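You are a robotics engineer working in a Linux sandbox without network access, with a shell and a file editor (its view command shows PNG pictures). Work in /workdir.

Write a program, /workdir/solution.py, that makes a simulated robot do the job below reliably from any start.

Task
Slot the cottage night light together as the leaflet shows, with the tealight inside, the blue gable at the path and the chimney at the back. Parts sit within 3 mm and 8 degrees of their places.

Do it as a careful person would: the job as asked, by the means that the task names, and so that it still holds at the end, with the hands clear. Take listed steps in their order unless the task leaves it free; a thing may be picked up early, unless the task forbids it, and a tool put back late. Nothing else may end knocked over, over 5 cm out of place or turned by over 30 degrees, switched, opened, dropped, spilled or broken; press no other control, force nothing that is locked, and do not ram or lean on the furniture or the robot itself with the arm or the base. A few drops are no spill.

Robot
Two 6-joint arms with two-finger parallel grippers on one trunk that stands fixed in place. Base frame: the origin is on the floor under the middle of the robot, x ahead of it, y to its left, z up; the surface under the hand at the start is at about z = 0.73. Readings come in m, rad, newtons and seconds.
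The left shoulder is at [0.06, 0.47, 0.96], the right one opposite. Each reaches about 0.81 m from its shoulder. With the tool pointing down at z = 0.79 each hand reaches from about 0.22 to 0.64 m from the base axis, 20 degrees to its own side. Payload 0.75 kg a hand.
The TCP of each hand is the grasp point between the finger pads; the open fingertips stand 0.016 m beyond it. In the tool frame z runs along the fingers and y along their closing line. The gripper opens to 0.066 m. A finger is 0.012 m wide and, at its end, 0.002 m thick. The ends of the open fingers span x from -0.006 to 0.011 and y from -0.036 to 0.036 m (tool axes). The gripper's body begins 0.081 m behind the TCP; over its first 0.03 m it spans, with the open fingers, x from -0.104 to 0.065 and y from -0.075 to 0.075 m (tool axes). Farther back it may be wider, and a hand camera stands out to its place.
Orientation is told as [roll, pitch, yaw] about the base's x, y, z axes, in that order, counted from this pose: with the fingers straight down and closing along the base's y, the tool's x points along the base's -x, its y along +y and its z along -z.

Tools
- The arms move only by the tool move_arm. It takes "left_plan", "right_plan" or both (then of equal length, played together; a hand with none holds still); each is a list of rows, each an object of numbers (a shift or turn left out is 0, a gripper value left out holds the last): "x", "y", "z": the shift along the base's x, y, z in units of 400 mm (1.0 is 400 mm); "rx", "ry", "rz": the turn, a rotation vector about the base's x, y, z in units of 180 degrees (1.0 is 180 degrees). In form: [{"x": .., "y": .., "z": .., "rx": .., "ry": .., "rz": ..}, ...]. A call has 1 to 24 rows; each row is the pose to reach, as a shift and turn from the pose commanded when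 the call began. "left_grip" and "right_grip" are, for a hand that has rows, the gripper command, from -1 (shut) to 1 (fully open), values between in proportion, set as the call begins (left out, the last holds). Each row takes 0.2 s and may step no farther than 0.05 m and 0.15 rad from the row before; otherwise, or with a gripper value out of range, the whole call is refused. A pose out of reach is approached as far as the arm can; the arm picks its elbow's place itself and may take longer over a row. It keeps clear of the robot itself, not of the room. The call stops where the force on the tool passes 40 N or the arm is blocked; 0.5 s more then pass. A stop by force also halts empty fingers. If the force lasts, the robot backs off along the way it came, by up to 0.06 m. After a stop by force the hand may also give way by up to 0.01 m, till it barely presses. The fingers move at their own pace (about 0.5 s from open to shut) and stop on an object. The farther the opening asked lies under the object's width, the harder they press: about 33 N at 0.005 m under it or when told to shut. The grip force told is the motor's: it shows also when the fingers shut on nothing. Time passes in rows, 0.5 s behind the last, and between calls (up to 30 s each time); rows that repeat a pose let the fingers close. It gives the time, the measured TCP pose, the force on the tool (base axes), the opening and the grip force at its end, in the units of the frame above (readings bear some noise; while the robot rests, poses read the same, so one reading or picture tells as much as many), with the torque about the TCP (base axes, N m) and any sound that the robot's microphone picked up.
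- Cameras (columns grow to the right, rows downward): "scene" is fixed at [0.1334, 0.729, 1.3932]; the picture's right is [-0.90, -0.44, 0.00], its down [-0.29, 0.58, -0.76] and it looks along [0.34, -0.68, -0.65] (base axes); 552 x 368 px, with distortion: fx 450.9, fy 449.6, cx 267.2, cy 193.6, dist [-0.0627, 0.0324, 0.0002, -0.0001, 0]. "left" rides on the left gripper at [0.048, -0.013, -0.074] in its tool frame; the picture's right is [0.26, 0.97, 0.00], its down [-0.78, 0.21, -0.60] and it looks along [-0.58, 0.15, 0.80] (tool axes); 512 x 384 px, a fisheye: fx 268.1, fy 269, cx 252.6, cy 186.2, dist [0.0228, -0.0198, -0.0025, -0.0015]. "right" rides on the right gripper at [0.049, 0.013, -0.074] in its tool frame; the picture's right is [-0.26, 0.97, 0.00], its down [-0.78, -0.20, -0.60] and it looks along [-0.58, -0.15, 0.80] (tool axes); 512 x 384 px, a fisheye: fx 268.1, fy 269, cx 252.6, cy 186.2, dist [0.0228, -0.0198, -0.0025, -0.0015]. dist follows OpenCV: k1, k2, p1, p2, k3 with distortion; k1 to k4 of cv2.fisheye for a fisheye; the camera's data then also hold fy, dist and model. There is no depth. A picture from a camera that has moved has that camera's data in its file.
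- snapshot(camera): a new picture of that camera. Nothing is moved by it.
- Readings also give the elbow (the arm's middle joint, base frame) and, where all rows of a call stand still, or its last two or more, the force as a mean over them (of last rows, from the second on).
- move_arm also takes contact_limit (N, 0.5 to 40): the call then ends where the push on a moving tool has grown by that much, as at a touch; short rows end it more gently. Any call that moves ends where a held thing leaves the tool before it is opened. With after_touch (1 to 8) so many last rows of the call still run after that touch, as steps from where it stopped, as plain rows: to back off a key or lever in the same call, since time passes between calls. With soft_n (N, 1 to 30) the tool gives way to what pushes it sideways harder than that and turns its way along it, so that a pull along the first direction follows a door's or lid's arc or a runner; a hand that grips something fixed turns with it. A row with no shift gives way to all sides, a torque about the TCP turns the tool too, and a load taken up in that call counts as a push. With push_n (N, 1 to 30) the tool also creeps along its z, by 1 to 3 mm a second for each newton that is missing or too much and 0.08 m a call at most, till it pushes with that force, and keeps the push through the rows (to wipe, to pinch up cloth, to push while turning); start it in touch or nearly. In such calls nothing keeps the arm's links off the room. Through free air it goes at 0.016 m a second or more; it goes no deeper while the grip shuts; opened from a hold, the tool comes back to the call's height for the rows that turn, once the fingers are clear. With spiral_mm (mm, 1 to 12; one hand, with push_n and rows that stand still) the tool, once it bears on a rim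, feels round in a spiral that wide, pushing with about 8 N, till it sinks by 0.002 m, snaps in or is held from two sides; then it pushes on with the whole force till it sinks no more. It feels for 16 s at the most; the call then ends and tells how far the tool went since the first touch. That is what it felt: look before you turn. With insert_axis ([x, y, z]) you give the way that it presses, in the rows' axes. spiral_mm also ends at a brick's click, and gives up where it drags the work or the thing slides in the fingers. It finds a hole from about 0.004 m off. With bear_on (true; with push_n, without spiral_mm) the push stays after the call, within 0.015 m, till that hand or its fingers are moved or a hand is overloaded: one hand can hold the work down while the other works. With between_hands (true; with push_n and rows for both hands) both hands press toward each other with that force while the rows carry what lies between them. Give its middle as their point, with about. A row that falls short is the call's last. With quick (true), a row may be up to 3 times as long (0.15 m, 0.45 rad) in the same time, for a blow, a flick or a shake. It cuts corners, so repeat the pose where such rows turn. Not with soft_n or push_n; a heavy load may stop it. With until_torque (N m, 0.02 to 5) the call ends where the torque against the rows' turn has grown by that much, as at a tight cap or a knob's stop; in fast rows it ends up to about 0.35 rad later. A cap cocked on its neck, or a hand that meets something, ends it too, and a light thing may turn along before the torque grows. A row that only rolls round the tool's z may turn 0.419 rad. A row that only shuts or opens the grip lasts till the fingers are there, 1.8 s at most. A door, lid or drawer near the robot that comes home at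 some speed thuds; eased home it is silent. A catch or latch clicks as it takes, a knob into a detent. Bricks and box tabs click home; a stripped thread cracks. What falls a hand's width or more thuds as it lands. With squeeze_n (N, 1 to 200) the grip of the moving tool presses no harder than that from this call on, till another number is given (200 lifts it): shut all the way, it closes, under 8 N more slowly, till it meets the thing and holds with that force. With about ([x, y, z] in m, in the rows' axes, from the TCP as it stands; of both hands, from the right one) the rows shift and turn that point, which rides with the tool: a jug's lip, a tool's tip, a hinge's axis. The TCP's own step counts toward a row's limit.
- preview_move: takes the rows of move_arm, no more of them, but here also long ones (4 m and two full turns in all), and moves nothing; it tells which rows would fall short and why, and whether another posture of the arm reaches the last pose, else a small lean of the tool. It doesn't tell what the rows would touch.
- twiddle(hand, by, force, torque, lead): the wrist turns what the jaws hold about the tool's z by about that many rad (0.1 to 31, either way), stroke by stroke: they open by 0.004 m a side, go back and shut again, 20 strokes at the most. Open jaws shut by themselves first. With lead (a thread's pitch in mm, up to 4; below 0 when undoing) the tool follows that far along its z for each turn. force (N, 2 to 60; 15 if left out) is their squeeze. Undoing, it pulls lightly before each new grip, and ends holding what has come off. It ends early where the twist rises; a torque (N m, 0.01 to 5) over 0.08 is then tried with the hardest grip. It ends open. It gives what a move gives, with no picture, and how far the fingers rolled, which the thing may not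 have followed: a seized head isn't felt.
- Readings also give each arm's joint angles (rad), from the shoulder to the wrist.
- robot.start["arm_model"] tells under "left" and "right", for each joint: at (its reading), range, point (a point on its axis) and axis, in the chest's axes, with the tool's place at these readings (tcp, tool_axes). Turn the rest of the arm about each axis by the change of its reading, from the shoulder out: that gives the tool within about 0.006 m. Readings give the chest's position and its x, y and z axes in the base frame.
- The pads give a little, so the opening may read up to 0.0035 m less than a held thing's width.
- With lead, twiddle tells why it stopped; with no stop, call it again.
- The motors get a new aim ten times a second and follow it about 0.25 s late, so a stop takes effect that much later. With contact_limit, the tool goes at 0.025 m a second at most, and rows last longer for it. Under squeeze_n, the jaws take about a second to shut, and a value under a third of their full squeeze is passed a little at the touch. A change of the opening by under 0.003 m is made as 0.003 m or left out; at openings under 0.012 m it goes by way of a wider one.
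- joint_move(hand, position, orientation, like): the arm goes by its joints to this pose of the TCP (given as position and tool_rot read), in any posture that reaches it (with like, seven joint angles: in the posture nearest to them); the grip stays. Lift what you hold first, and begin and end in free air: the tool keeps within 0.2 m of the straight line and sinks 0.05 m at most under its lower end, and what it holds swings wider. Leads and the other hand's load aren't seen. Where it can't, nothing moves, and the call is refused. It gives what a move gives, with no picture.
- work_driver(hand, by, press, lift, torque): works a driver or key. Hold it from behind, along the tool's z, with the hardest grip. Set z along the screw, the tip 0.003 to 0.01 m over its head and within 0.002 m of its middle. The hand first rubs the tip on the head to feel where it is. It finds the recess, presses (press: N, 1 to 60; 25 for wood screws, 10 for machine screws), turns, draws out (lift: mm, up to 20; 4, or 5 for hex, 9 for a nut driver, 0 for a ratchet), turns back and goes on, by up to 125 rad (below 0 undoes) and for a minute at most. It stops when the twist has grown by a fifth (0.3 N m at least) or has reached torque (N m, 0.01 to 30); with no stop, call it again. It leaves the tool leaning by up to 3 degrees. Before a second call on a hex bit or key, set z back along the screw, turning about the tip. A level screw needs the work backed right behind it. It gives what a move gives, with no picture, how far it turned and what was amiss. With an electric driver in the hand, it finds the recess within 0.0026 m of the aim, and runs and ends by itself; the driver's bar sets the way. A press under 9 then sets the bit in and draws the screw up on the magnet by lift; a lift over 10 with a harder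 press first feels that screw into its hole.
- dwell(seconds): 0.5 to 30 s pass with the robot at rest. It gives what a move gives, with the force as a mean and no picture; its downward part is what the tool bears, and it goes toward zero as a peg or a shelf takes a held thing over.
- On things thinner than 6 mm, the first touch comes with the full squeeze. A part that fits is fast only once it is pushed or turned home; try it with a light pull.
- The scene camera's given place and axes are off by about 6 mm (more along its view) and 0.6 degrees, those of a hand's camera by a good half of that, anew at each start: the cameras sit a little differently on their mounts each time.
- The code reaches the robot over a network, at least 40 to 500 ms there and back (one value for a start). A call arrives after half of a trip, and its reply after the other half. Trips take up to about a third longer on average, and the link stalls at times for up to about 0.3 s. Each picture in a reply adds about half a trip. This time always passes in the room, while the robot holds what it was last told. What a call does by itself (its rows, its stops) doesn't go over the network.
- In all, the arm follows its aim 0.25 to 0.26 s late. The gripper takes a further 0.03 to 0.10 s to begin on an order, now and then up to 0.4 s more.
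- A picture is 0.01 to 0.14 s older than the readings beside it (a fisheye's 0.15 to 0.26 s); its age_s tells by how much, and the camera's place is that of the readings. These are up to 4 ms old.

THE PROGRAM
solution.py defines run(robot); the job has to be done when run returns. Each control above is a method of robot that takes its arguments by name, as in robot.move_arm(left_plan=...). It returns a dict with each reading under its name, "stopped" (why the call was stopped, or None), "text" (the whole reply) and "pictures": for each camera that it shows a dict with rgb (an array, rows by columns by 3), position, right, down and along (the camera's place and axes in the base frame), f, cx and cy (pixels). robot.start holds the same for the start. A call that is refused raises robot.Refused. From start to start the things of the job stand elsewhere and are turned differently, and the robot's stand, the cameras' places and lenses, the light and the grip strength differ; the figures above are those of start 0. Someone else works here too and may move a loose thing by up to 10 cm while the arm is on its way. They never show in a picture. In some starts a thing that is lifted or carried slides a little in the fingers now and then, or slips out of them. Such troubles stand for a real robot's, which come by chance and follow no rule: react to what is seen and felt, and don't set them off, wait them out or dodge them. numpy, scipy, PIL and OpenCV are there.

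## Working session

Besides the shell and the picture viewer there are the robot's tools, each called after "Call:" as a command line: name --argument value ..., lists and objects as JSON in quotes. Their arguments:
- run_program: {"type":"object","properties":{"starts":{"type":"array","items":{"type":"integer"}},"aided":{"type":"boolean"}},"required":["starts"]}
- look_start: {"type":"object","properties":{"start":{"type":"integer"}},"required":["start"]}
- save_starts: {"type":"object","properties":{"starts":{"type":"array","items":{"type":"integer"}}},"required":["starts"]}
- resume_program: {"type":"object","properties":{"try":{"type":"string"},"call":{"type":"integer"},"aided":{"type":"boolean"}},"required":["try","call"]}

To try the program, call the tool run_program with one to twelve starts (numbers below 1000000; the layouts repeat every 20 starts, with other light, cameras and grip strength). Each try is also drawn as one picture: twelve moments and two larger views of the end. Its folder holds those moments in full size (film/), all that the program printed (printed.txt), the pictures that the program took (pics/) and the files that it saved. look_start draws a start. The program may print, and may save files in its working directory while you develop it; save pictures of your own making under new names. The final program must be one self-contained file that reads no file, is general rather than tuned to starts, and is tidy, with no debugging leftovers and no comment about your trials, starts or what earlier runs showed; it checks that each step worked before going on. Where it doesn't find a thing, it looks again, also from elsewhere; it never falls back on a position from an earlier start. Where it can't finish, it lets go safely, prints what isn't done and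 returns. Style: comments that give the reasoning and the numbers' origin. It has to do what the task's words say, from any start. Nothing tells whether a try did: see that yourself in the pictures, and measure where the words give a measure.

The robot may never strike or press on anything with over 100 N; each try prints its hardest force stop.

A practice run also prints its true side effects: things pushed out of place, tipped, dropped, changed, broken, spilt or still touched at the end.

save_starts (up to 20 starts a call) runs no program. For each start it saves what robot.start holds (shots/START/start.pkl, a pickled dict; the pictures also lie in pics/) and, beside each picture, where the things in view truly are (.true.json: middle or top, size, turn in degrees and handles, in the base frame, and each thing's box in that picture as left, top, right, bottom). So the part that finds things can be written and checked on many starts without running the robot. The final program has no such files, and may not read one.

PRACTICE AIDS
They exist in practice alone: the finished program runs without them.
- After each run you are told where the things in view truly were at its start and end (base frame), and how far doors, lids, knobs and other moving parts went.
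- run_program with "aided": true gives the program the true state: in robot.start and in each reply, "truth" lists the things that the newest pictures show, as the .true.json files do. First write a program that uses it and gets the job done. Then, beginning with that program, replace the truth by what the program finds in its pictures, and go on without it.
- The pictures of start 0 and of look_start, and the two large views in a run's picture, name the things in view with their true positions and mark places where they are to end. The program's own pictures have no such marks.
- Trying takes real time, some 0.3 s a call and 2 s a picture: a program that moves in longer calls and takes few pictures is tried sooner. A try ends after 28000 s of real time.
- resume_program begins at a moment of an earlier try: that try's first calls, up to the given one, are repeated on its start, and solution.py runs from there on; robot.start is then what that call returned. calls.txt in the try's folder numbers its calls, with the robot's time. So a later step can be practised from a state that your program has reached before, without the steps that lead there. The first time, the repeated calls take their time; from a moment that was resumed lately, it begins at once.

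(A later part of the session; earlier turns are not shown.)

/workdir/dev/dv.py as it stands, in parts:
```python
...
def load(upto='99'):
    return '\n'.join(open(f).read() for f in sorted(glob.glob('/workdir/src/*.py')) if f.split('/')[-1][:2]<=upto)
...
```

```bash
cd /workdir && cat src/15_belief.py src/20_vision.py
```

```text
# ---------------------------------------------------------------------------------------------
# Belief: one Kalman filter holds the errors of both arms, of their cameras and of all things
# ---------------------------------------------------------------------------------------------

class Belief:
    def __init__(self):
        self.frames = []
        self.covariance = np.zeros((0, 0))

    def root(self):
        """A matrix that turns independent unit errors into errors of all the frames."""
        values, vectors = np.linalg.eigh(self.covariance)
        return vectors[:, values > 1e-11] * np.sqrt(values[values > 1e-11])

    def correct(self, change, covariance):
        for frame in self.frames:
            frame.absorb(change[frame.slot])
        self.covariance = covariance

    def observe(self, frame, seen, camera, doubt):
        """The camera, taken to be where it is believed, saw the frame at the pose seen."""
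        slope = adjoint(inv(frame.pose())) @ (frame.twists() - camera.twists())
        gain = self.covariance @ slope.T @ np.linalg.inv(slope @ self.covariance @ slope.T + np.diag(doubt ** 2))
        self.correct(gain @ as_six(inv(frame.pose()) @ seen), self.covariance - gain @ slope @ self.covariance)

    def saved(self):
        return self.covariance.copy(), [dict(vars(frame)) for frame in self.frames]

    def restore(self, saved):
        self.covariance = saved[0].copy()
        for frame, fields in zip(self.frames, saved[1]):
            vars(frame).update(fields)


class Frame:
    """A pose in its parent's frame, with six errors in the belief: a shift and a turn in its own axes."""

    def __init__(self, belief, parent=None, local=np.eye(4), doubt=np.zeros(6)):
        self.belief = belief
        self.slot = slice(len(belief.covariance), len(belief.covariance) + 6)
        belief.frames.append(self)
        belief.covariance = np.pad(belief.covariance, (0, 6))
        self.attach(parent, local, doubt)

    def attach(self, parent, local, doubt):
        self.parent, self.local = parent, local
        self.fade(0)
        self.loosen(doubt)

    def fade(self, kept):
        self.belief.covariance[self.slot] *= kept
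        self.belief.covariance[:, self.slot] *= kept

    def loosen(self, doubt):
        self.belief.covariance[self.slot, self.slot] += np.diag(np.square(doubt))

    def absorb(self, change):
        self.local = self.local @ nudge(change)

    def pose(self, change=None):
        local = self.local if change is None else self.local @ nudge(change[self.slot])
        return local if self.parent is None else self.parent.pose(change) @ local

    def twists(self, change=None):
        """How the frame moves in the room with each error of the belief."""
        twists = np.zeros((6, len(self.belief.covariance))) if self.parent is None else self.parent.twists(change)
        twists[:, self.slot] = adjoint(self.pose(change))
        return twists

    def doubt(self, other):
        """The standard deviations of this frame's pose against another's, in its own axes."""
        slope = adjoint(inv(self.pose())) @ (self.twists() - other.twists())
        return np.sqrt(np.diag(slope @ self.belief.covariance @ slope.T).clip(0))


class Body(Frame):
    """A frame with a shape. It hides and obstructs only while its place is known."""

    def __init__(self, belief, name, shape, parent=None):
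        super().__init__(belief, parent)
        self.name, self.shape, self.known = name, shape, parent is not None

    def middle(self):
        return carry(self.pose(), self.shape.middle)


# ---------------------------------------------------------------------------------------------
# Vision: shapes are fitted to the edges in the hand cameras' pictures
# ---------------------------------------------------------------------------------------------

def sample(image, uv):
    """The image at these pixel places, of any leading shape."""
    flat_uv = uv.reshape(len(uv), -1, 2).astype(np.float32)
    values = cv2.remap(image, flat_uv, None, cv2.INTER_LINEAR, borderMode=cv2.BORDER_REPLICATE)
    return values.reshape(uv.shape[:-1] + image.shape[2:])


def tint(rgb):
    logs = np.log(rgb + 8.0)  # the 8 keeps the grain of dark pixels from passing for colour
    return logs[..., ::2] - logs[..., 1:2]


def likeness(tints, surfaces):
    """0 to 1: how well these tints go with these surfaces."""
    known = TINTS[surfaces]
    return np.exp(-0.5 * (((tints - known[..., :2]) / known[..., 2:]) ** 2).sum(-1))


def table_tint(rgb):
    """The commonest tint among the light pixels is that of the grey table."""
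    small = cv2.blur(rgb.astype(np.float32), (5, 5))[::3, ::3].reshape(-1, 3)
    tints = tint(small[(small.max(1) < 250) & (small[:, 1] > np.percentile(small[:, 1], 55))])
    middle = np.array([0.0, -0.05])
    for width in (0.08, 0.05, 0.03, 0.03, 0.03):
        weights = np.exp(-0.5 * (norm(tints - middle) / width) ** 2) + 1e-12
        middle = weights @ tints / weights.sum()
    return middle


def hidden(points, eye, screens):
    """Which points the screens, each a shape and its pose, hide from the eye."""
    result = np.zeros(len(points), bool)
    sight = unit(points - eye)
    for shape, T in screens:
        middle = carry(T, shape.middle) - eye
        k = np.nonzero(~result & (middle @ middle - (sight @ middle) ** 2 < shape.radius ** 2))[0]
        if len(k):
            result[k] = shape.hides(carry(inv(T), points[k]), carry(inv(T), eye))
    return result


class Lens:
    """OpenCV's fisheye."""

    def __init__(self, data):
        self.focal = np.array([data["f"], data["fy"]])
        self.centre = np.array([data["cx"], data["cy"]])
        self.bend = np.asarray(data["dist"], float)
        self.size = np.array(data["rgb"].shape[1::-1])

    def pixels(self, points):
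        across = np.hypot(points[..., 0], points[..., 1]) + 1e-12
        angle = np.arctan2(across, points[..., 2]).clip(0, 1.3)
        scale = angle * (1 + angle ** 2 * np.polyval(self.bend[::-1], angle ** 2)) / across
        return points[..., :2] * scale[..., None] * self.focal + self.centre

    def shows(self, points, screens=(), border=4):
        """Which points lie in the picture and behind no screen, all in the camera's frame."""
        uv = self.pixels(points)
        seen = (uv > border).all(1) & (uv < self.size - 1 - border).all(1)
        seen &= norm((uv - self.centre) / self.focal) < 0.98  # farther out the lens goes black
        seen[seen] = ~hidden(points[seen], np.zeros(3), screens)
        return seen


class Picture:
    """A picture with its colour cast taken out, and the frame of the camera that took it."""

    def __init__(self, rgb, cast, lens, camera):
        self.rgb = (rgb * np.exp([-cast[0], 0, -cast[1]])).astype(np.float32)
        self.lens, self.camera = lens, camera


class Edges:
    """The visible pieces of one shape's edges, and the steps in the picture that may be theirs."""

    def __init__(self, picture, shape, T, screens):
        self.picture = picture
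        lens = picture.lens
        sight = inv(T)[:3, 3] - shape.points
        distance = norm(sight)
        facing = np.einsum("nij,nj->ni", shape.normals, sight) / distance[:, None]
        with np.errstate(invalid="ignore"):
            wide = shape.widths * facing * lens.focal[0] / distance[:, None]  # in pixels
        front = facing > 0
        k = np.nonzero(np.where(shape.smooth, front[:, 0] != front[:, 1], front.any(1)))[0]
        k = k[lens.shows(carry(T, shape.points[k]), screens)]
        # Side a is the face that shows wider; side b is the other face, or what lies behind.
        a = np.argmax(np.where(front[k], wide[k], -1), axis=1)
        wide_a, wide_b = wide[k, a], np.where(front[k, 1 - a], wide[k, 1 - a], np.inf)
        surfaces = np.c_[shape.surfaces[k, a], np.where(front[k, 1 - a] & (wide_b > 0.7), shape.surfaces[k, 1 - a], ANY)]
        points = carry(T, shape.points[k])
        uv = lens.pixels(points)
        along = lens.pixels(points + shape.spans[k] @ T[:3, :3].T) - uv
        inward = lens.pixels(points + shape.ways[k, a] @ T[:3, :3].T * 1e-4) - uv
        across = unit(along)[:, ::-1] * (1, -1)
        across *= np.where((across * inward).sum(1) > 0, -1, 1)[:, None]
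        # A face that shows narrower than two pixels melts into its neighbours.
        keep = (wide_a > 2) & ((wide_b > 2) | (wide_b <= 0.7)) & (norm(along) > 0.5)
        self.index, self.uv, self.across, self.surfaces = k[keep], uv[keep], across[keep], surfaces[keep]
        self.weights = np.minimum(norm(along[keep]) / 3, 1)
        # Faces of one paint may be lit alike, so their crease need not show.
        self.telling = self.weights * (self.surfaces[:, 0] != self.surfaces[:, 1])
        points = points[keep]
        pull = np.stack([((lens.pixels(points + step) - self.uv) * self.across).sum(1)
                         for step in np.eye(3) * 1e-5], axis=1) / 1e-5
        self.by_twist = np.hstack([pull, np.cross(points, pull)])  # pixels across, for a twist in the camera's frame

    def search(self, reach):
        """Keeps for each piece the three likeliest steps within reach (pixels) across it."""
        steps = np.arange(-np.ceil(reach) - 2.5, np.ceil(reach) + 2.6, 0.5)
        line = self.uv[:, None] + steps[:, None] * self.across[:, None]
        along = self.across[:, None, ::-1] * (1, -1)
        colours = sum(sample(self.picture.rgb, line + k * along) for k in (-1, 0, 1)) / 3
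        slope = norm(colours[:, 2:] - colours[:, :-2])[:, 2:-2] + norm(colours[:, 4:] - colours[:, :-4])[:, 1:-1] / 2
        before, here, after = slope[:, :-2], slope[:, 1:-1], slope[:, 2:]
        side_a, side_b = colours[:, :-8], colours[:, 8:]
        strength = here / (colours[:, 4:-4].mean(-1) + 30)
        score = strength ** 2 / (strength ** 2 + 0.15 ** 2) * ((here > before) & (here >= after))
        inner, outer = self.surfaces.T[:, :, None]
        score *= (0.03 + 0.97 * likeness(tint(side_a), inner) ** 0.5) * (0.03 + 0.97 * likeness(tint(side_b), outer) ** 0.5)
        # An outline seldom has the same strong paint behind it; such a step is rather a crease.
        score *= 1 - 0.7 * ((outer == ANY) & np.isin(inner, (RED, GREEN, BLUE, CLAY))) * likeness(tint(side_b), inner) ** 0.5
        rank = SHADES[inner] - SHADES[outer]
        lighter = np.where(np.isin(inner, (GRIP, BLACK)) & (outer == ANY), -1, np.where(np.abs(rank) >= 2, np.sign(rank), 0))
        score *= np.where((side_a - side_b).sum(-1) * lighter < 0, 0.03, 1)
        peak = steps[4:-4] + 0.25 * ((before - after) / np.minimum(before - 2 * here + after, -1e-6)).clip(-1, 1)
        best = np.argsort(-score, axis=1)[:, :3]
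        self.offsets, self.scores = np.take_along_axis(peak, best, 1), np.take_along_axis(score, best, 1)


class Fit:
    """Finds the change of the belief that lays the wanted bodies' edges on the pictures' edges.

    It works on x, the errors counted in their standard deviations. The belief stays as it is until
    accept() is called. With a seed above 0 the search begins at a random place within the doubt.
    """

    STRAY = 0.08  # a step that scores less than this is as likely to be clutter

    def __init__(self, pictures, wanted, seed=0):
        self.pictures, self.wanted, self.belief = pictures, wanted, wanted[0].belief
        self.root = self.belief.root()
        self.random = np.random.default_rng(seed)
        self.x = self.random.normal(size=self.root.shape[1]) * (0.8 if seed else 0)
        self.information = np.eye(len(self.x))
        self.hits = np.zeros(0, bool)
        for step, size in ((self.sweep, 1), (self.sweep, 0.3), (self.polish, 1.2), (self.polish, 0.6)):
            if not self.linearise(size if step == self.sweep else 0):
                break
            step(size)

    def linearise(self, share):
        change = self.root @ self.x
        poses = {body: body.pose(change) for body in self.belief.frames
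                 if isinstance(body, Body) and (body.known or body in self.wanted)}
        self.found, slopes = [], []
        for picture in self.pictures:
            view = inv(picture.camera.pose(change))
            screens = [(body.shape, view @ T) for body, T in poses.items()]
            for body in self.wanted:
                edges = Edges(picture, body.shape, view @ poses[body], screens)
                if len(edges.uv):
                    twists = adjoint(view) @ (body.twists(change) - picture.camera.twists(change))
                    slopes.append(edges.by_twist @ (twists @ self.root))
                    edges.search(np.clip(2.5 * share * np.percentile(norm(slopes[-1]), 80), 3, 24))
                    self.found.append((body, edges))
        if self.found:
            self.slope = np.vstack(slopes)  # pixels for each standard deviation
            self.offsets, self.scores, self.weights = (np.concatenate([getattr(edges, field) for _, edges in self.found])
                                                       for field in ("offsets", "scores", "weights"))
        return self.found

    def sweep(self, share):
        """Tries many x at once and draws them together, so that a wrong edge can't trap the fit."""
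        k = self.random.permutation(len(self.slope))[:400]
        _, sizes, ways = np.linalg.svd(self.slope[k] / np.sqrt(len(k)), full_matrices=False)
        ways = ways[:min(10, np.sum(sizes * share > 0.35))]  # the few ways in which the doubt shows
        if not len(ways):
            return
        slope, offsets, scores = (a.astype(np.float32) for a in (self.slope[k] @ ways.T, self.offsets[k], self.scores[k]))
        weights = self.weights[k] * len(self.slope) / len(k)
        middle, root = np.zeros(len(ways)), np.eye(len(ways)) * share
        for _ in range(7):
            tries = middle + self.random.normal(size=(300, len(middle))) @ root.T
            tries[0] = middle
            blur = max(1.0, 0.35 * np.median(norm(slope @ root)))
            miss = ((tries @ slope.T).astype(np.float32)[..., None] - offsets) / np.float32(blur)
            merit = (scores / (1 + miss * miss)).max(-1) @ weights / 2 - 0.5 * ((tries + ways @ self.x) ** 2).sum(1)
            best = tries[np.argsort(-merit)[:30]]
            middle = best.mean(0)
            root = np.linalg.cholesky(0.75 * np.atleast_2d(np.cov(best.T)) + 0.25 * root @ root.T)
        self.x += middle @ ways

    def polish(self, blur):
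        """Least squares on the steps near the edges, each weighted by how likely it is the right one."""
        move = np.zeros(len(self.x))
        for _ in range(6):
            miss = self.offsets - (self.slope @ move)[:, None]
            trust = self.scores * np.exp(-0.5 * (miss / blur) ** 2)
            trust /= trust.sum(1, keepdims=True) + self.STRAY
            # Neighbouring pieces share their errors, so each counts as good to one pixel only.
            self.information = self.slope.T @ ((self.weights * trust.sum(1))[:, None] * self.slope) + np.eye(len(move))
            move += np.linalg.solve(self.information, self.slope.T @ (self.weights * (trust * miss).sum(1)) - move - self.x)
        self.x += move
        self.hits = (self.scores * (np.abs(miss) < 1.0)).max(1) > 0.15

    def count(self, body):
        """How many pieces of the body's edges were found, and how many should show."""
        found = total = first = 0
        for other, edges in self.found:
            if other is body:
                found += edges.telling @ self.hits[first:first + len(edges.uv)]
                total += edges.telling.sum()
            first += len(edges.uv)
        return found, total

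    def support(self, body):
        """The share of the body's edges that were found; a few pieces alone don't count for much."""
        found, total = self.count(body)
        return found / (total + 4)

    def merit(self):
        return sum(2 * found - total for found, total in map(self.count, self.wanted)) - 0.5 * self.x @ self.x

    def accept(self):
        self.belief.correct(self.root @ self.x, self.root @ np.linalg.solve(self.information, self.root.T))
```

```bash
cd /workdir && cat src/30_arm.py dev/hooks.py dev/x1.py build.py dev/dv.py dev/geo.py
```

```text
# ---------------------------------------------------------------------------------------------
# Kinematics, from robot.start["arm_model"]. All joints at 0 point the arm straight up.
# ---------------------------------------------------------------------------------------------

UPPER_ARM, FOREARM, HAND = np.array([0.0596, 0, 0.3]), 0.3, 0.1997
STRETCH = 0.592  # from shoulder to wrist; the robot gives up about 0.006 m farther out
# The joints' ranges less a margin for their errors. The wrist always bends one way and stays clear
# of straight, so the robot's own choice of joint angles is the one that is planned here.
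LOWEST, HIGHEST = np.array([-2.0, -1.2, 0.3, -1.9, 0.3, -2.93]), np.array([2.0, 1.17, 2.75, 1.9, 2.1, 2.93])
DOWNWARD = np.diag([-1.0, 1, -1])  # the tool's axes at roll = pitch = yaw = 0


def about(axis, angle):
    """Rotations about y (axis 1) or z (axis 2) for any number of angles."""
    i, j = (axis + 1) % 3, (axis + 2) % 3
    R = np.zeros(np.shape(angle) + (3, 3))
    R[..., axis, axis] = 1
    R[..., i, i] = R[..., j, j] = np.cos(angle)
    R[..., j, i], R[..., i, j] = np.sin(angle), -np.sin(angle)
    return R


JOINT_AXES = (2, 1, 1, 2, 1, 2)


def links(q):
    """Each link's rotation, the elbow and the wrist, seen from the shoulder."""
    turns = [about(2, q[..., 0])]
    for joint in range(1, 6):
        turns.append(turns[-1] @ about(JOINT_AXES[joint], q[..., joint]))
    elbow = turns[1] @ UPPER_ARM
    return turns, elbow, elbow + FOREARM * turns[2][..., 2]


def forward(q):
    turns, _, wrist = links(q)
    T = np.zeros(q.shape[:-1] + (4, 4))
    T[..., :3, :3], T[..., :3, 3], T[..., 3, 3] = turns[5], wrist + HAND * turns[5][..., 2], 1
    return T


def joint_twists(q):
    turns, elbow, wrist = links(q)
    axes = np.array([R[:, axis] for R, axis in zip(turns, JOINT_AXES)])
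    return np.vstack([np.cross([0 * elbow, 0 * elbow, elbow, wrist, wrist, wrist], axes).T, axes.T])


def inverse(T):
    """The joint angles for poses seen from the shoulder; the elbow is straight where they lie too far."""
    x, y, z = np.moveaxis(T[..., :3, 3] - HAND * T[..., :3, 2], -1, 0)
    upper, crook = norm(UPPER_ARM), np.arctan2(UPPER_ARM[0], UPPER_ARM[2])
    bend = np.arccos(((x * x + y * y + z * z - upper ** 2 - FOREARM ** 2) / (2 * upper * FOREARM)).clip(-1, 1))
    waist = np.arctan2(y, x)
    lift = np.arctan2(np.hypot(x, y), z) - np.arctan2(FOREARM * np.sin(bend), upper + FOREARM * np.cos(bend)) - crook
    M = np.swapaxes(about(2, waist) @ about(1, lift + bend + crook), -1, -2) @ T[..., :3, :3]
    return np.stack([waist, lift, bend + crook, np.arctan2(M[..., 1, 2], M[..., 0, 2]),
                     np.arccos(M[..., 2, 2].clip(-1, 1)), np.arctan2(M[..., 2, 1], -M[..., 2, 0])], -1)


def allowed(q, spare=0.0):
    """Whether the arm can stand so, with so many radians to spare at each joint."""
    return (q > LOWEST + spare).all(-1) & (q < HIGHEST - spare).all(-1) & (norm(links(q)[2]) < STRETCH - 0.05 * spare)


def tool_pose(x, y, z, yaw=0.0, pitch=0.0, roll=0.0):
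    return pose((x, y, z), Rotation.from_euler("xyz", [roll, pitch, yaw]).as_matrix() @ DOWNWARD)


class Chain(Frame):
    """The joints. Their zeros are off by up to some degrees; local holds those six offsets."""

    angles = np.zeros(6)

    def absorb(self, change):
        self.local = self.local + change

    def true_angles(self, change):
        return self.angles + self.local + (0 if change is None else change[self.slot])

    def pose(self, change=None):
        return self.parent.pose(change) @ forward(self.true_angles(change))

    def twists(self, change=None):
        twists = self.parent.twists(change)
        twists[:, self.slot] = adjoint(self.parent.pose(change)) @ joint_twists(self.true_angles(change))
        return twists


# ---------------------------------------------------------------------------------------------
# A hand: its readings, its camera and its moves
# ---------------------------------------------------------------------------------------------

FULLY_OPEN = 0.066
PINCH = np.array([4.2, 0, 13]) * MM  # where the fingertips meet, in the tool's frame


class Trouble(Exception):
    """A step didn't work. The text says what was seen or felt."""


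class Hand:
    # What the model of the arm leaves unexplained, and the travel over which that changes.
    LEFT_OVER, LEFT_OVER_TRAVEL = spread(0.6, 0.6, 0.6, 0.12, 0.12, 0.12), 0.15
    # Friction: a joint starts to move only when its command is this far (rad) ahead of it.
    PLAY = np.array([3, 16, 9, 3, 4.5, 3]) * 1e-3

    def __init__(self, robot, belief, name):
        self.robot, self.name, self.side = robot, name, 1 if name == "left" else -1
        self.origin = pose((0.06, 0.47 * self.side, 0.96))
        self.shoulder = Frame(belief, None, self.origin, spread(3, 3, 2, 0.2, 0.2, 0.2))
        self.chain = Chain(belief, self.shoulder, np.zeros(6), np.array([1.0, 0.5, 0.5, 2.5, 2.5, 2.5]) * DEG)
        self.tool = Frame(belief, self.chain, np.eye(4), self.LEFT_OVER)
        self.fingers = [Body(belief, "finger", finger_shape(side), self.tool) for side in (-1, 1)]
        self.housing = Body(belief, "gripper", housing_shape(), self.tool)
        self.read(robot.start)
        data = robot.start["pictures"][name]
        given = pose(data["position"], Rotation.from_matrix(np.c_[data["right"], data["down"], data["along"]]).as_matrix())
        self.camera = Frame(belief, self.tool, inv(self.origin @ forward(self.angles)) @ given,
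                            spread(2.2, 2.2, 3.7, 0.35, 0.35, 0.35))
        self.lens, self.casts = Lens(data), []
        self.held = None
        self.command = None  # the commanded joint angles, once they are known
        self.sag = np.zeros(6)  # command less reading, in the middle of the play
        self.play = self.PLAY.copy()

    @property
    def angles(self):
        return self.chain.angles

    def read(self, reply):
        roll, pitch, yaw = reply[self.name + "_tool_rot"]
        angles = inverse(inv(self.origin) @ tool_pose(*reply[self.name + "_position"], yaw, pitch, roll))
        distance, angle = apart(forward(angles), forward(self.angles))
        self.chain.angles = angles
        kept = np.exp(-((distance + 0.1 * angle) / self.LEFT_OVER_TRAVEL) ** 1.5 - 0.02)
        self.tool.local = nudge(as_six(self.tool.local) * kept)
        self.tool.fade(kept)
        self.tool.loosen(self.LEFT_OVER * np.sqrt(1 - kept ** 2))
        self.opening = max(reply[self.name + "_opening"], 0.0)
        self.force = np.array(reply[self.name + "_contact_force"])
        for finger, side in zip(self.fingers, (-1, 1)):
            finger.local = pose((0, side * self.opening / 2, 0))

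    def pose(self, angles=None):
        """Where the tool truly is, or would be at these readings."""
        return self.shoulder.pose() @ forward((self.angles if angles is None else angles) + self.chain.local) @ self.tool.local

    def angles_for(self, T):
        return inverse(inv(self.shoulder.pose()) @ T @ inv(self.tool.local)) - self.chain.local

    def develop(self, rgb):
        if len(self.casts) < 7:
            self.casts.append(table_tint(rgb))
        return Picture(rgb, np.median(self.casts, axis=0), self.lens, self.camera)

    def snapshot(self):
        return self.develop(self.robot.snapshot(camera=self.name)["pictures"][self.name]["rgb"])

    def take_over(self):
        """Rows count from the commanded pose, which isn't told; a joint move to where the hand is sets it."""
        T = self.origin @ forward(self.angles + self.sag)
        reply = self.robot.joint_move(hand=self.name, position=T[:3, 3].tolist(),
                                      orientation=Rotation.from_matrix(T[:3, :3] @ DOWNWARD).as_euler("xyz").tolist())
        self.command = self.angles + self.sag
        self.read(reply)

    def send(self, commands, **options):
        """Plays commanded joint angles, a row each, putting in rows where a step would be too long."""
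        poses = [forward(self.command)]
        for T in forward(np.array(commands)):
            distance, angle = apart(poses[-1], T)
            count = int(max(distance / 0.048, angle / 0.145)) + 1
            poses += [between(poses[-1], T, (i + 1) / count) for i in range(count)]
        for first in range(0, len(poses) - 1, 24):
            start = poses[first]
            rows = [np.r_[(T[:3, 3] - start[:3, 3]) / 0.4, rot_vector(T[:3, :3] @ start[:3, :3].T) / np.pi]
                    for T in poses[first + 1:first + 25]]
            plan = [dict(zip(("x", "y", "z", "rx", "ry", "rz"), row.tolist())) for row in rows]
            reply = self.robot.move_arm(**{self.name + "_plan": plan}, **options)
            self.read(reply)
            if reply["stopped"]:
                break
        self.command = np.array(commands[-1])
        return reply

    def follow(self, path, rest=1, **options):
        """Moves through joint angles with each command ahead of its joint by the play, so that friction doesn't hold it back."""
        before = last = self.angles
        lead = (self.command - before - self.sag).clip(-self.play, self.play)
        commands = []
        for angles in path:
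            # Steps under 0.3 mrad are within the noise of the readings.
            moving = np.abs(angles - last) > 3e-4
            lead = np.where(moving, np.sign(angles - last) * self.play, lead)
            last = np.where(moving, angles, last)
            commands.append(angles + self.sag + lead)
        reply = self.send(commands + commands[-1:] * rest, **options)
        # A joint that moved shows how long its command has to be; one that is stuck shows that it is too short.
        miss = (path[-1] - self.angles).clip(-0.02, 0.02)
        self.sag = self.sag + np.where(np.abs(lead) >= self.play, miss, 0)
        return reply

    def line(self, T, step=0.02):
        """Joint angles along the straight way to a pose."""
        start = self.pose()
        distance, angle = apart(start, T)
        count = int(max(distance / step, angle / 0.1)) + 1
        return self.angles_for(np.array([between(start, T, (i + 1) / count) for i in range(count)]))

    def grip(self, opening, **options):
        return self.send([self.command] * 4, **{self.name + "_grip": float(np.clip(2 * opening / FULLY_OPEN - 1, -1, 1))}, **options)


# ===== development hooks (never part of the final file) =====
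import pickle, time, traceback
np.set_printoptions(linewidth=200,suppress=True,precision=2)
LOGF=open('log.txt','w'); CALLS=[]; MOVES=[]; TRUTH={}; COUNT=[0]; DRAW=[True]
def log(*a): print('[%d]'%len(CALLS),*a,file=LOGF,flush=True)
class Recorder:
    def __init__(s,robot):
        s.r=robot; s.start=robot.start; s.Refused=robot.Refused; s.note(robot.start)
    def note(s,o):
        if o.get('truth'): TRUTH['now']=o['truth']; TRUTH.setdefault('start',o['truth'])
    def __getattr__(s,name):
        def call(**kw):
            try: o=getattr(s.r,name)(**kw)
            except s.Refused as e: CALLS.append((name,kw,str(e))); log('REFUSED',name,e); raise
            s.note(o); c=dict(o)
            if c.get('pictures'): c['pictures']={k:{**v,'rgb':cv2.imencode('.png',v['rgb'])[1]} for k,v in c['pictures'].items()}
            CALLS.append((name,kw,c))
            if o.get('stopped') and name!='snapshot': log('STOPPED',o['stopped'])
            for line in o['text'].split('\n'):
                if 'sound' in line or 'heard' in line: log('SOUND',line)
            return o
        return call
def draw(fit,i=0,s=1.5):
    pc=fit.pictures[i]; im=cv2.resize(pc.rgb.clip(0,255).astype(np.uint8),None,fx=s,fy=s,interpolation=cv2.INTER_CUBIC); first=0
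    for b,e in fit.found:
        if e.picture is pc:
            for uv,h in zip(e.uv,fit.hits[first:first+len(e.uv)]):
                cv2.circle(im,tuple(np.round(((uv+.5)*s-.5)*16).astype(int)),11,(0,255,255) if h else (255,0,255),-1,cv2.LINE_AA,4)
        first+=len(e.uv)
    return np.ascontiguousarray(im[::-1,::-1])
def show(fit,tag):
    COUNT[0]+=1
    log('fit%03d'%COUNT[0],tag,' '.join('%s %.2f(%d)'%(b.name,fit.support(b),fit.count(b)[1]) for b in fit.wanted),'chi %.1f'%(fit.x@fit.x))
    if DRAW[0]: cv2.imwrite('f%03d.jpg'%COUNT[0],np.hstack([draw(fit,i) for i in range(len(fit.pictures))])[...,::-1],[1,88])
_accept=Fit.accept
def accept(s): show(s,'ok'); _accept(s)
Fit.accept=accept
_send=Hand.send
def send(s,commands,**o):
    a=s.angles; c0=s.command; r=_send(s,commands,**o); MOVES.append((s.name,len(CALLS),a,c0,np.array(commands),s.angles,s.force,s.opening,o,s.sag.copy(),s.play.copy())); return r
Hand.send=send
def mm(T): return np.r_[T[:3,3]*1e3,rot_vector(T[:3,:3])/DEG]
def dev_run(body,robot):
    r=Recorder(robot); t=time.time()
    try: body(r)
    except Exception: log(traceback.format_exc()); print(traceback.format_exc()[-600:])
    finally: log('cpu',time.process_time(),'wall',time.time()-t); pickle.dump(dict(start=robot.start,calls=CALLS,moves=MOVES),open('rec.pkl','wb'))
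def run(robot):
    B=Belief(); rng=np.random.default_rng(0)
    for name in('left','right'):
        h=Hand(robot,B,name); log('start',h.angles*1e3); h.take_over(); log('sync',(h.command-h.angles)*1e3)
        s=h.side
        h.follow(h.line(tool_pose(.36,.3*s,1.0),.04))
        for P in[(.33,.03*s,.86,0),(.33,0,.80,-s*1.5),(.5,.3*s,.85,-1),(.3,.25*s,.87,1)]:
            P=list(P); P[2]+=.03
            h.follow(h.line(tool_pose(P[0],P[1],.95,P[3]),.04)); T=tool_pose(*P); h.follow(h.line(T)); g=h.angles_for(T)
            log(name,'arrive',(g-h.angles)*1e3)
            r=robot.dwell(seconds=1); a=h.angles; h.read(r); log('  dwell',(h.angles-a)*1e3)
            for k in range(8):
                T2=shifted(T,rng.normal(size=3)*.001)@nudge(np.r_[0,0,0,rng.normal(size=3)*.005]) if k<6 else shifted(T,(0,0,-.008*(k-5))); g=h.angles_for(T2); log('  want',(g-h.angles)*1e3)
                for i in range(3):
                    h.follow(h.line(T2,.004)); log('     miss',(g-h.angles)*1e3,'mm',(T2[:3,3]-h.pose()[:3,3])*1e3,'sag',h.sag*1e3)
            h.follow(h.line(tool_pose(P[0],P[1],.95,P[3]),.04))
        h.follow(h.line(tool_pose(.36,.3*s,1.0),.04))
"""build.py            -> final solution.py
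build.py dev [x.py]  -> with hooks (and an experiment that defines run)"""
import sys,glob
s=''.join(open(f).read() for f in sorted(glob.glob('/workdir/src/*.py')))
if len(sys.argv)>1:
    s+=open('/workdir/dev/hooks.py').read()
    for f in sys.argv[2:]: s+='\n'+open(f).read()
    s+='\n_run=run\ndef run(robot): dev_run(_run,robot)\n'
open('/workdir/solution.py','w').write(s); compile(s,'solution.py','exec')
import sys,glob,pickle; sys.path.insert(0,'/workdir/dev')
def load(upto='99'):
    return '\n'.join(open(f).read() for f in sorted(glob.glob('/workdir/src/*.py')) if f.split('/')[-1][:2]<=upto)
import os
exec(compile(load(os.environ.get('UPTO','99')),'src','exec'))
import geo
from geo import pic,sv,camT,toolT
np.set_printoptions(linewidth=170,suppress=True,precision=3)
def draw(fit,i=0,s=2,crop=None):
    im=cv2.resize(fit.pictures[i].rgb.clip(0,255).astype(np.uint8),None,fx=s,fy=s,interpolation=cv2.INTER_CUBIC); first=0; al=[]
    for name,j,e in fit.found:
        if j==i:
            for uv,h in zip(e.uv,fit.hits[first:first+len(e.uv)]):
                cv2.circle(im,tuple(np.round(((uv+.5)*s-.5)*16).astype(int)),12,(0,255,255) if h else (255,0,255),-1,cv2.LINE_AA,4); al.append(uv)
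        first+=len(e.uv)
    if crop and al:
        c=((np.min(al,0)+np.max(al,0))/2*s).astype(int); c=np.clip(c,crop//2,np.array(im.shape[1::-1])-crop//2); im=im[c[1]-crop//2:c[1]+crop//2,c[0]-crop//2:c[0]+crop//2]
    return np.ascontiguousarray(im[::-1,::-1])
def tile(ims,cols,name='/workdir/v/a.png'):
    ims=list(ims)
    while len(ims)%cols: ims.append(ims[0]*0)
    sv(name,np.vstack([np.hstack(ims[i:i+cols]) for i in range(0,len(ims),cols)]))
def LG(r): return pickle.load(open(glob.glob(f'/workdir/runs/{r:03d}_*/log.pkl')[0],'rb'))
def shapefit(build,p0,pics,Ts,sig=None,rounds=4,spread=(.008,)*3+(.05,)*3,pspread=(.02,)*3+(.1,)*3,verbose=True):
    """refine dict of parameters p0 and the poses Ts (camera frame)"""
    from scipy.optimize import least_squares
    names=list(p0); p=np.array([p0[k] for k in names],float); Ts=list(Ts); sig=np.array([(sig or {}).get(k,2.0) for k in names]); pp=p.copy()
    orig=Shape.pieces
    for r in range(rounds):
        Shape.pieces=orig; sh=build(dict(zip(names,p))); cnt=orig(sh,np.array(sh.edges)); Shape.pieces=lambda s,e:cnt
        fits=[Fit([pc],lambda x,T=T:[[('a',sh,T@nudge(x))]],spread,doubt=1 if r==0 else .1) for pc,T in zip(pics,Ts)]
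        Ts=[T@nudge(f.x) for T,f in zip(Ts,fits)]
        D=np.array([(build(dict(zip(names,p+d))).points-sh.points)/.01 for d in np.eye(len(p))*.01])
        obs=[]
        for pc,T in zip(pics,Ts):
            e=Edges(pc,sh,T,[(sh,T)]); e.search(4); obs.append(e)
        v=np.zeros(len(p)+6*len(Ts))
        def mv(v): return [((e.picture.pixels(carry(T@nudge(v[len(p)+6*i:][:6]),e.points+np.tensordot(v[:len(p)],D[:,e.index],1)))-e.uv)*e.across).sum(1) for i,(e,T) in enumerate(zip(obs,Ts))]
        J=np.array([np.concatenate(mv(d))/1e-5 for d in np.eye(len(v))*1e-5]).T
        off=np.vstack([e.offsets for e in obs]); sc=np.vstack([e.scores for e in obs]); w0=np.concatenate([e.weights for e in obs])
        P=1/np.r_[sig,np.tile(pspread,len(Ts))]**2
        for blur in ((2,2,1.5,1.5,1,1,.7) if r<rounds-1 else (.7,.5,.5,.5)):
            m=off-(J@v)[:,None]; b=sc*np.exp(-.5*(m/blur)**2); b/=b.sum(1,keepdims=True)+.05
            H=J.T@((w0*b.sum(1))[:,None]*J)*9+np.diag(P); v+=np.linalg.solve(H,J.T@(w0*(b*m).sum(1))*9-P*(v+np.r_[p-pp,np.zeros(6*len(Ts))]))
        p=p+v[:len(p)]; Ts=[T@nudge(v[len(p)+6*i:][:6]) for i,T in enumerate(Ts)]
    Shape.pieces=orig
    sd=np.sqrt(np.diag(np.linalg.inv(H)))
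    print(' '.join('%s=%.2f(%.2f)'%(k,a,s) for k,a,s in zip(names,p,sd)),'rms px %.2f'%np.sqrt((b*m*m).sum()/b.sum()),[round(f.support('a')[0],2) for f in fits])
    return dict(zip(names,p)),Ts,fits
import numpy as np, cv2
from scipy.spatial.transform import Rotation as Rot
from scipy.optimize import least_squares
def T_of(R,p):
    T=np.eye(4);T[:3,:3]=R;T[:3,3]=p;return T
def inv(T): return T_of(T[:3,:3].T,-T[:3,:3].T@T[:3,3])
def ex(x): return T_of(Rot.from_rotvec(x[3:]).as_matrix(),x[:3])
def ap(T,P): return np.asarray(P)@T[:3,:3].T+T[:3,3]
def camT(c):
    u,_,v=np.linalg.svd(np.c_[c['right'],c['down'],c['along']]); return T_of(u@v,c['position'])
def proj(c,P):
    r=np.hypot(P[...,0],P[...,1])+1e-12; t=np.arctan2(r,P[...,2]); k=c['dist']; t2=t*t
    d=t*(1+t2*(k[0]+t2*(k[1]+t2*(k[2]+t2*k[3]))))/r
    return np.stack([c['f']*d*P[...,0]+c['cx'],c['fy']*d*P[...,1]+c['cy']],-1)
def rays(c,uv):
    uv=np.asarray(uv,float);x=(uv[...,0]-c['cx'])/c['f'];y=(uv[...,1]-c['cy'])/c['fy'];d=np.hypot(x,y)+1e-12;t=d.copy();k=c['dist']
    for i in range(8):
        t2=t*t;t=d/(1+t2*(k[0]+t2*(k[1]+t2*(k[2]+t2*k[3]))))
    return np.stack([np.sin(t)*x/d,np.sin(t)*y/d,np.cos(t)],-1)
def rectify(c,T,xr,yr,res,z=0):
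    # T: plane frame -> camera frame
    X,Y=np.meshgrid(np.arange(xr[0],xr[1],res),np.arange(yr[1],yr[0],-res))
    uv=proj(c,ap(T,np.stack([X,Y,X*0+z],-1))).astype(np.float32)
    return cv2.remap(c['rgb'],uv[...,0],uv[...,1],cv2.INTER_CUBIC)
def grid(im,xr,yr,res,step=0.01):
    im=im.copy()
    for x in np.arange(np.ceil(xr[0]/step),xr[1]/step):
        u=int(round((x*step-xr[0])/res)); ov=im.copy(); cv2.line(ov,(u,0),(u,im.shape[0]),(0,255,255),1); im=cv2.addWeighted(im,.7,ov,.3,0); cv2.putText(im,'%d'%round(x*step*1e3),(u+1,10),0,0.35,(255,0,255),1)
    for y in np.arange(np.ceil(yr[0]/step),yr[1]/step):
        u=int(round((yr[1]-y*step)/res)); ov=im.copy(); cv2.line(ov,(0,u),(im.shape[1],u),(0,255,255),1); im=cv2.addWeighted(im,.7,ov,.3,0); cv2.putText(im,'%d'%round(y*step*1e3),(1,u-1),0,0.35,(255,0,255),1)
    return im
def pic(l): return list(l[1]['pictures'].values())[0]
def sv(name,im): cv2.imwrite(name,im[...,::-1])
def toolT(o,h): return T_of(Rot.from_euler('xyz',o[h+'_tool_rot']).as_matrix()@np.diag([-1.,1,-1]),o[h+'_position'])
def zoom(c,uv,fov,n=500,up=(0,0,1)):
    z=rays(c,np.array(uv,float)); u=camT(c)[:3,:3].T@np.array(up); x=np.cross(z,u); x/=np.linalg.norm(x); y=np.cross(z,x)
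    g=np.linspace(-fov,fov,n); X,Y=np.meshgrid(g,g); m=proj(c,X[...,None]*x+Y[...,None]*y+z).astype(np.float32)
    return cv2.remap(c['rgb'],m[...,0],m[...,1],cv2.INTER_CUBIC)
```

View /workdir/start0/pics/000_scene.png

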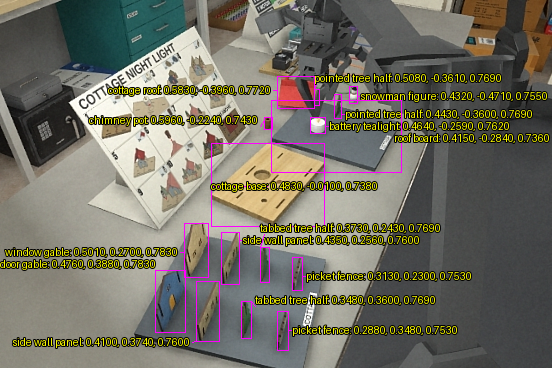

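```bash
cd /workdir && head -c 5000 runs/008_start0/log.txt; ls runs/008_start0 runs; python -c "
import pickle
d=pickle.load(open('runs/008_start0/rec.pkl','rb'))
print(d['calls'][5][2]['text'])
print(d['calls'][5][1])
print([k for k in d['calls'][5][2]])
"
```

```text
[0] start [-931.02  406.01 1086.38    1.24 1665.81 -924.85]
[1] sync [ 0.17 -5.08 -2.09  1.02  0.17  1.19]
[4] left arrive [ -4.71 -10.47  15.89  -3.05 -14.14   5.03]
[5]   dwell [ 0.84 -0.22  3.85  0.55 -2.77  0.7 ]
[5]   want [ -6.25 -11.6   12.23  -1.52 -12.06   4.91]
[6]      miss [  0.71   9.66 -12.85   3.63  13.33  -0.44] mm [ 1.03  0.37 -1.26] sag [ -0.42 -15.21 -17.71   2.6    4.97   0.89]
[7]      miss [ 0.26 -1.34  0.85 -3.22  1.77  2.89] mm [-0.67  0.17  0.44] sag [ -0.16 -16.54 -16.86  -0.62   6.74   3.78]
[8]      miss [-1.04 -1.45  1.38 -2.78 -9.45  1.46] mm [-0.07 -1.93  0.34] sag [ -1.19 -17.99 -15.49  -3.4   -2.71   5.24]
[8]   want [ 0.47  2.97 -1.83  1.31 -5.04  0.33]
[9]      miss [-0.68 -0.6   4.54  1.79  2.48 -9.93] mm [-0.9   1.45 -1.  ] sag [ -1.87 -18.59 -10.95  -1.61  -0.22  -4.69]
[10]      miss [ 3.56 -0.2  -3.09 -1.67  2.3   4.23] mm [1.5  0.45 1.  ] sag [  1.69 -18.79 -14.04  -3.28   2.07  -0.46]
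[11]      miss [-1.27  0.66  7.8   1.91 -5.68 -1.57] mm [-0.8   0.75 -2.6 ] sag [  0.42 -18.13  -6.23  -1.37  -3.61  -2.03]
[11]   want [ -7.77  -3.72  17.46   0.11 -12.99  -9.44]
[12]      miss [ 2.09  1.14 -5.66  0.64  6.06  7.37] mm [1.17 0.38 1.05] sag [  2.52 -17.   -11.9   -0.73   2.45   5.34]
[13]      miss [-6.22  0.57 -3.28  0.43  2.08 -9.91] mm [-2.43 -2.02  0.65] sag [ -3.71 -16.42 -15.17  -0.3    4.53  -4.56]
[14]      miss [ 2.44 -2.5   1.84 -0.09 -0.85 -3.12] mm [0.97 0.78 0.75] sag [ -1.27 -18.92 -13.33  -0.39   3.67  -7.68]
[14]   want [ 10.17  -9.23   9.95  -5.25 -11.52   9.3 ]
[15]      miss [ 2.28 -1.73  3.16 -2.55 -2.14 11.7 ] mm [ 0.41  0.64 -0.03] sag [  1.01 -20.65 -10.17  -2.94   1.54   4.02]
[16]      miss [-0.63  2.5  -3.66 -0.28  3.89 -0.83] mm [-0.29 -0.26 -0.23] sag [  0.38 -18.15 -13.83  -3.21   5.43   3.19]
[17]      miss [-0.24 -0.2   0.79  8.19 -1.74 -0.62] mm [ 1.31  0.64 -0.13] sag [  0.14 -18.35 -13.05   4.98   3.68   2.57]
[17]   want [ -2.37  12.11 -19.01  13.48  16.03  -4.75]
[18]      miss [ 1.09 -3.75  7.14 -6.17 -6.05  1.73] mm [-0.8   0.09 -0.14] sag [  1.23 -22.1   -5.9   -1.19  -2.37   4.31]
[19]      miss [-4.28 -2.19  3.02  6.38 -2.76 -6.79] mm [-0.9  -0.41  0.26] sag [ -3.04 -24.29  -2.88   5.19  -5.13  -2.48]
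[20]      miss [ 2.78  6.14 -7.71 -6.13  4.72  3.48] mm [ 0.6  -0.51 -0.94] sag [ -0.27 -18.15 -10.59  -0.95  -0.41   1.  ]
[20]   want [  1.9   -0.6    2.27 -13.05  -2.99   5.04]
[21]      miss [-0.33  0.21 -0.86 -2.    3.36 -0.04] mm [-0.71  0.09  0.14] sag [ -0.6  -17.94 -11.45  -2.95   2.96   0.96]
[22]      miss [-0.15 -0.46  5.12  8.21 -6.93 -7.4 ] mm [ 1.29  0.79 -1.26] sag [ -0.74 -18.4   -6.33   5.26  -3.97   0.96]
[23]      miss [ 0.81  2.66 -9.01 -4.3   9.27 -3.3 ] mm [-0.11 -0.61  1.24] sag [  0.06 -15.74 -15.34   0.97   5.3   -2.34]
[23]   want [ 1.79 13.33 -0.94 -1.88 -7.73 -4.72]
[24]      miss [ 1.09 -5.48  7.73 -1.78 -1.22  6.57] mm [-0.6  1.4  0.6] sag [  1.15 -21.22  -7.61  -0.81   4.08   4.23]
[25]      miss [-0.26 -0.3  -0.85  0.12 -2.45 -4.3 ] mm [ 0.3 -0.7  0.4] sag [  0.89 -21.52  -8.46  -0.68   1.63  -0.07]
[26]      miss [-2.05  1.1   3.91  3.95 -2.66 -3.12] mm [-0.6  0.4 -1.7] sag [ -1.16 -20.42  -4.55   3.27  -1.03  -3.19]
[26]   want [ -2.05   9.87  15.99   3.95 -23.51  -3.12]
[27]      miss [ 1.85 -0.88 -5.07 -3.82 -0.03  2.99] mm [ 1.  -1.2  1.9] sag [  0.69 -21.3   -9.62  -0.55  -1.06  -0.2 ]
[28]      miss [-3.26  2.93  0.96  1.39  5.86 -3.69] mm [-2.1  0.7 -1.8] sag [ -2.57 -18.36  -8.66   0.84  -1.06  -3.89]
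[29]      miss [ 0.79 -0.28 -5.8   1.73 -0.8   0.26] mm [ 1.6 -1.2  1.8] sag [ -1.78 -18.64 -14.46   2.57  -1.86  -3.63]
[32] left arrive [-0.47  2.05 -4.62  1.01 -0.1  10.21]
[33]   dwell [ 0.63  1.24  0.46 -1.46  0.06  1.09]
[33]   want [ 1.23 -2.94 -0.64 -7.54 -3.17 22.21]
[34]      miss [-2.33  0.09 -0.53  5.11  6.6  -2.51] mm [-0.85  0.87  0.08] sag [ -0.85 -26.7   -0.75   1.99  -3.39   3.18]
[35]      miss [ 0.63  5.03  1.72 -1.51  0.3  -2.31] mm [-0.55  1.07 -3.22] sag [ -0.22 -21.67   0.97   0.48  -3.09   0.87]
[36]      miss [  0.13   2.08 -17.73   2.82   1.72   1.73] mm [ 2.85 -3.73  3.88] sag [ -0.09 -19.59 -16.76   3.3   -3.09   2.6 ]
[36]   want [ -1.03  10.15 -31.28  17.68  15.4   -1.9 ]
[37]      miss [ 0.62 -3.48 11.31 -0.79  2.93 -1.34] mm [-1.55  3.08 -1.34] sag [  0.53 -23.06  -5.45   2.51  -0.16   1.26]
[38]      miss [-0.92 -2.78  4.67 -1.66 -8.58  1.37] mm [-0.35 -1.02  0.16] sag [ -0.38 -25.84  -0.78   0.85  -8.75   2.63]
[39]      miss [ 2.36  1.83 -5.83 -2.2   5.37 -1.14] mm [0.95 0.08 0.66] sag [  1.97 -24.01  -6.61  -1.35  -3.38   1.49]
[39]   want [ 3.28 -6.01  8.79 -1.34 -9.92 -7.06]
[40]      miss [-2.71  1.69 -2.73  0.01  3.24 -0.42] mm [-1.3  -0.68 -0.14] sag [ -0.74 -22.32  -9.34  -1.34  -0.13   1.07]
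[41]      miss [ 2.79 -1.93  5.23  0.98 -3.79  2.74] mm [ 1.2   1.32 -0.44] sag [  2.05 -24.24  -4.11  -0.36  -3.92   3.82]
[42]      miss [-3.24  0.62 -3.86 -2.82  4.54 -0.02] mm [-1.9  -1.28  0.76] sag [ -1.19 -23.62  -7.97  -3.18   0.62   3.79]
[42]   want [ -4.runs:
002_start1
003_start0
004_start0
005_start0
006_start0
007_start0
007_start1
007_start3
008_start0
008_start1

runs/008_start0:
calls.txt
film
film.png
log.txt
pics
printed.txt
rec.pkl
solution.py
time_s: 9.2
left_position: [0.3291, 0.0295, 0.8919]
left_tool_rot: [-0.011, -0.005, -0.002]
left_contact_force: [8.8, -15.1, -1.0]
left_wrist_torque: [0.29, 0.09, -0.03]
left_opening: 0.0661
left_grasp_force: 0.0
left_joint angles: [1.021, 0.625, 0.0, 1.204, 0.002, 1.3, 1.018]
left_elbow: [0.1771, 0.2791, 1.168]
right_position: [0.4185, -0.2359, 0.9719]
right_tool_rot: [-0.01, 0.012, 0.004]
right_contact_force: [-1.5, -1.7, -1.7]
right_wrist_torque: [0.11, -0.07, 0.0]
right_opening: 0.0661
right_grasp_force: 0.0
right_joint angles: [0.579, 0.272, 0.0, 1.506, -0.002, 1.381, 0.578]
right_elbow: [0.175, -0.3941, 1.233]
left joints allow a turn about the tool's z of: [4.014, -1.92]
chest position: [-0.0002, 0.0001, 0.9601]
chest axes: [[1.0, 0.0, 0.0], [0.0, 1.0, 0.0], [0.0, 0.0, 1.0]]
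{'left_plan': [{'x': -0.009988994408052093, 'y': -0.010030122708912098, 'z': 0.04211786858191249, 'rx': -0.010951535295216579, 'ry': -0.00458628422911567, 'rz': -0.005097044119721606}, {'x': -0.013931850922863642, 'y': -0.012080025578797698, 'z': 0.045185339488821585, 'rx': -0.01261535284977098, 'ry': -0.005348191390371367, 'rz': -0.006819210399806394}, {'x': -0.013931850922863642, 'y': -0.012080025578797698, 'z': 0.045185339488821585, 'rx': -0.01261535284977098, 'ry': -0.005348191390371367, 'rz': -0.006819210399806394}]}
['stopped', 'text', 'time_s', 'left_position', 'left_tool_rot', 'left_contact_force', 'left_wrist_torque', 'left_opening', 'left_grasp_force', 'left_joint angles', 'left_elbow', 'right_position', 'right_tool_rot', 'right_contact_force', 'right_wrist_torque', 'right_opening', 'right_grasp_force', 'right_joint angles', 'right_elbow', "left joints allow a turn about the tool's z of", 'chest position', 'chest axes', 'pictures']
```

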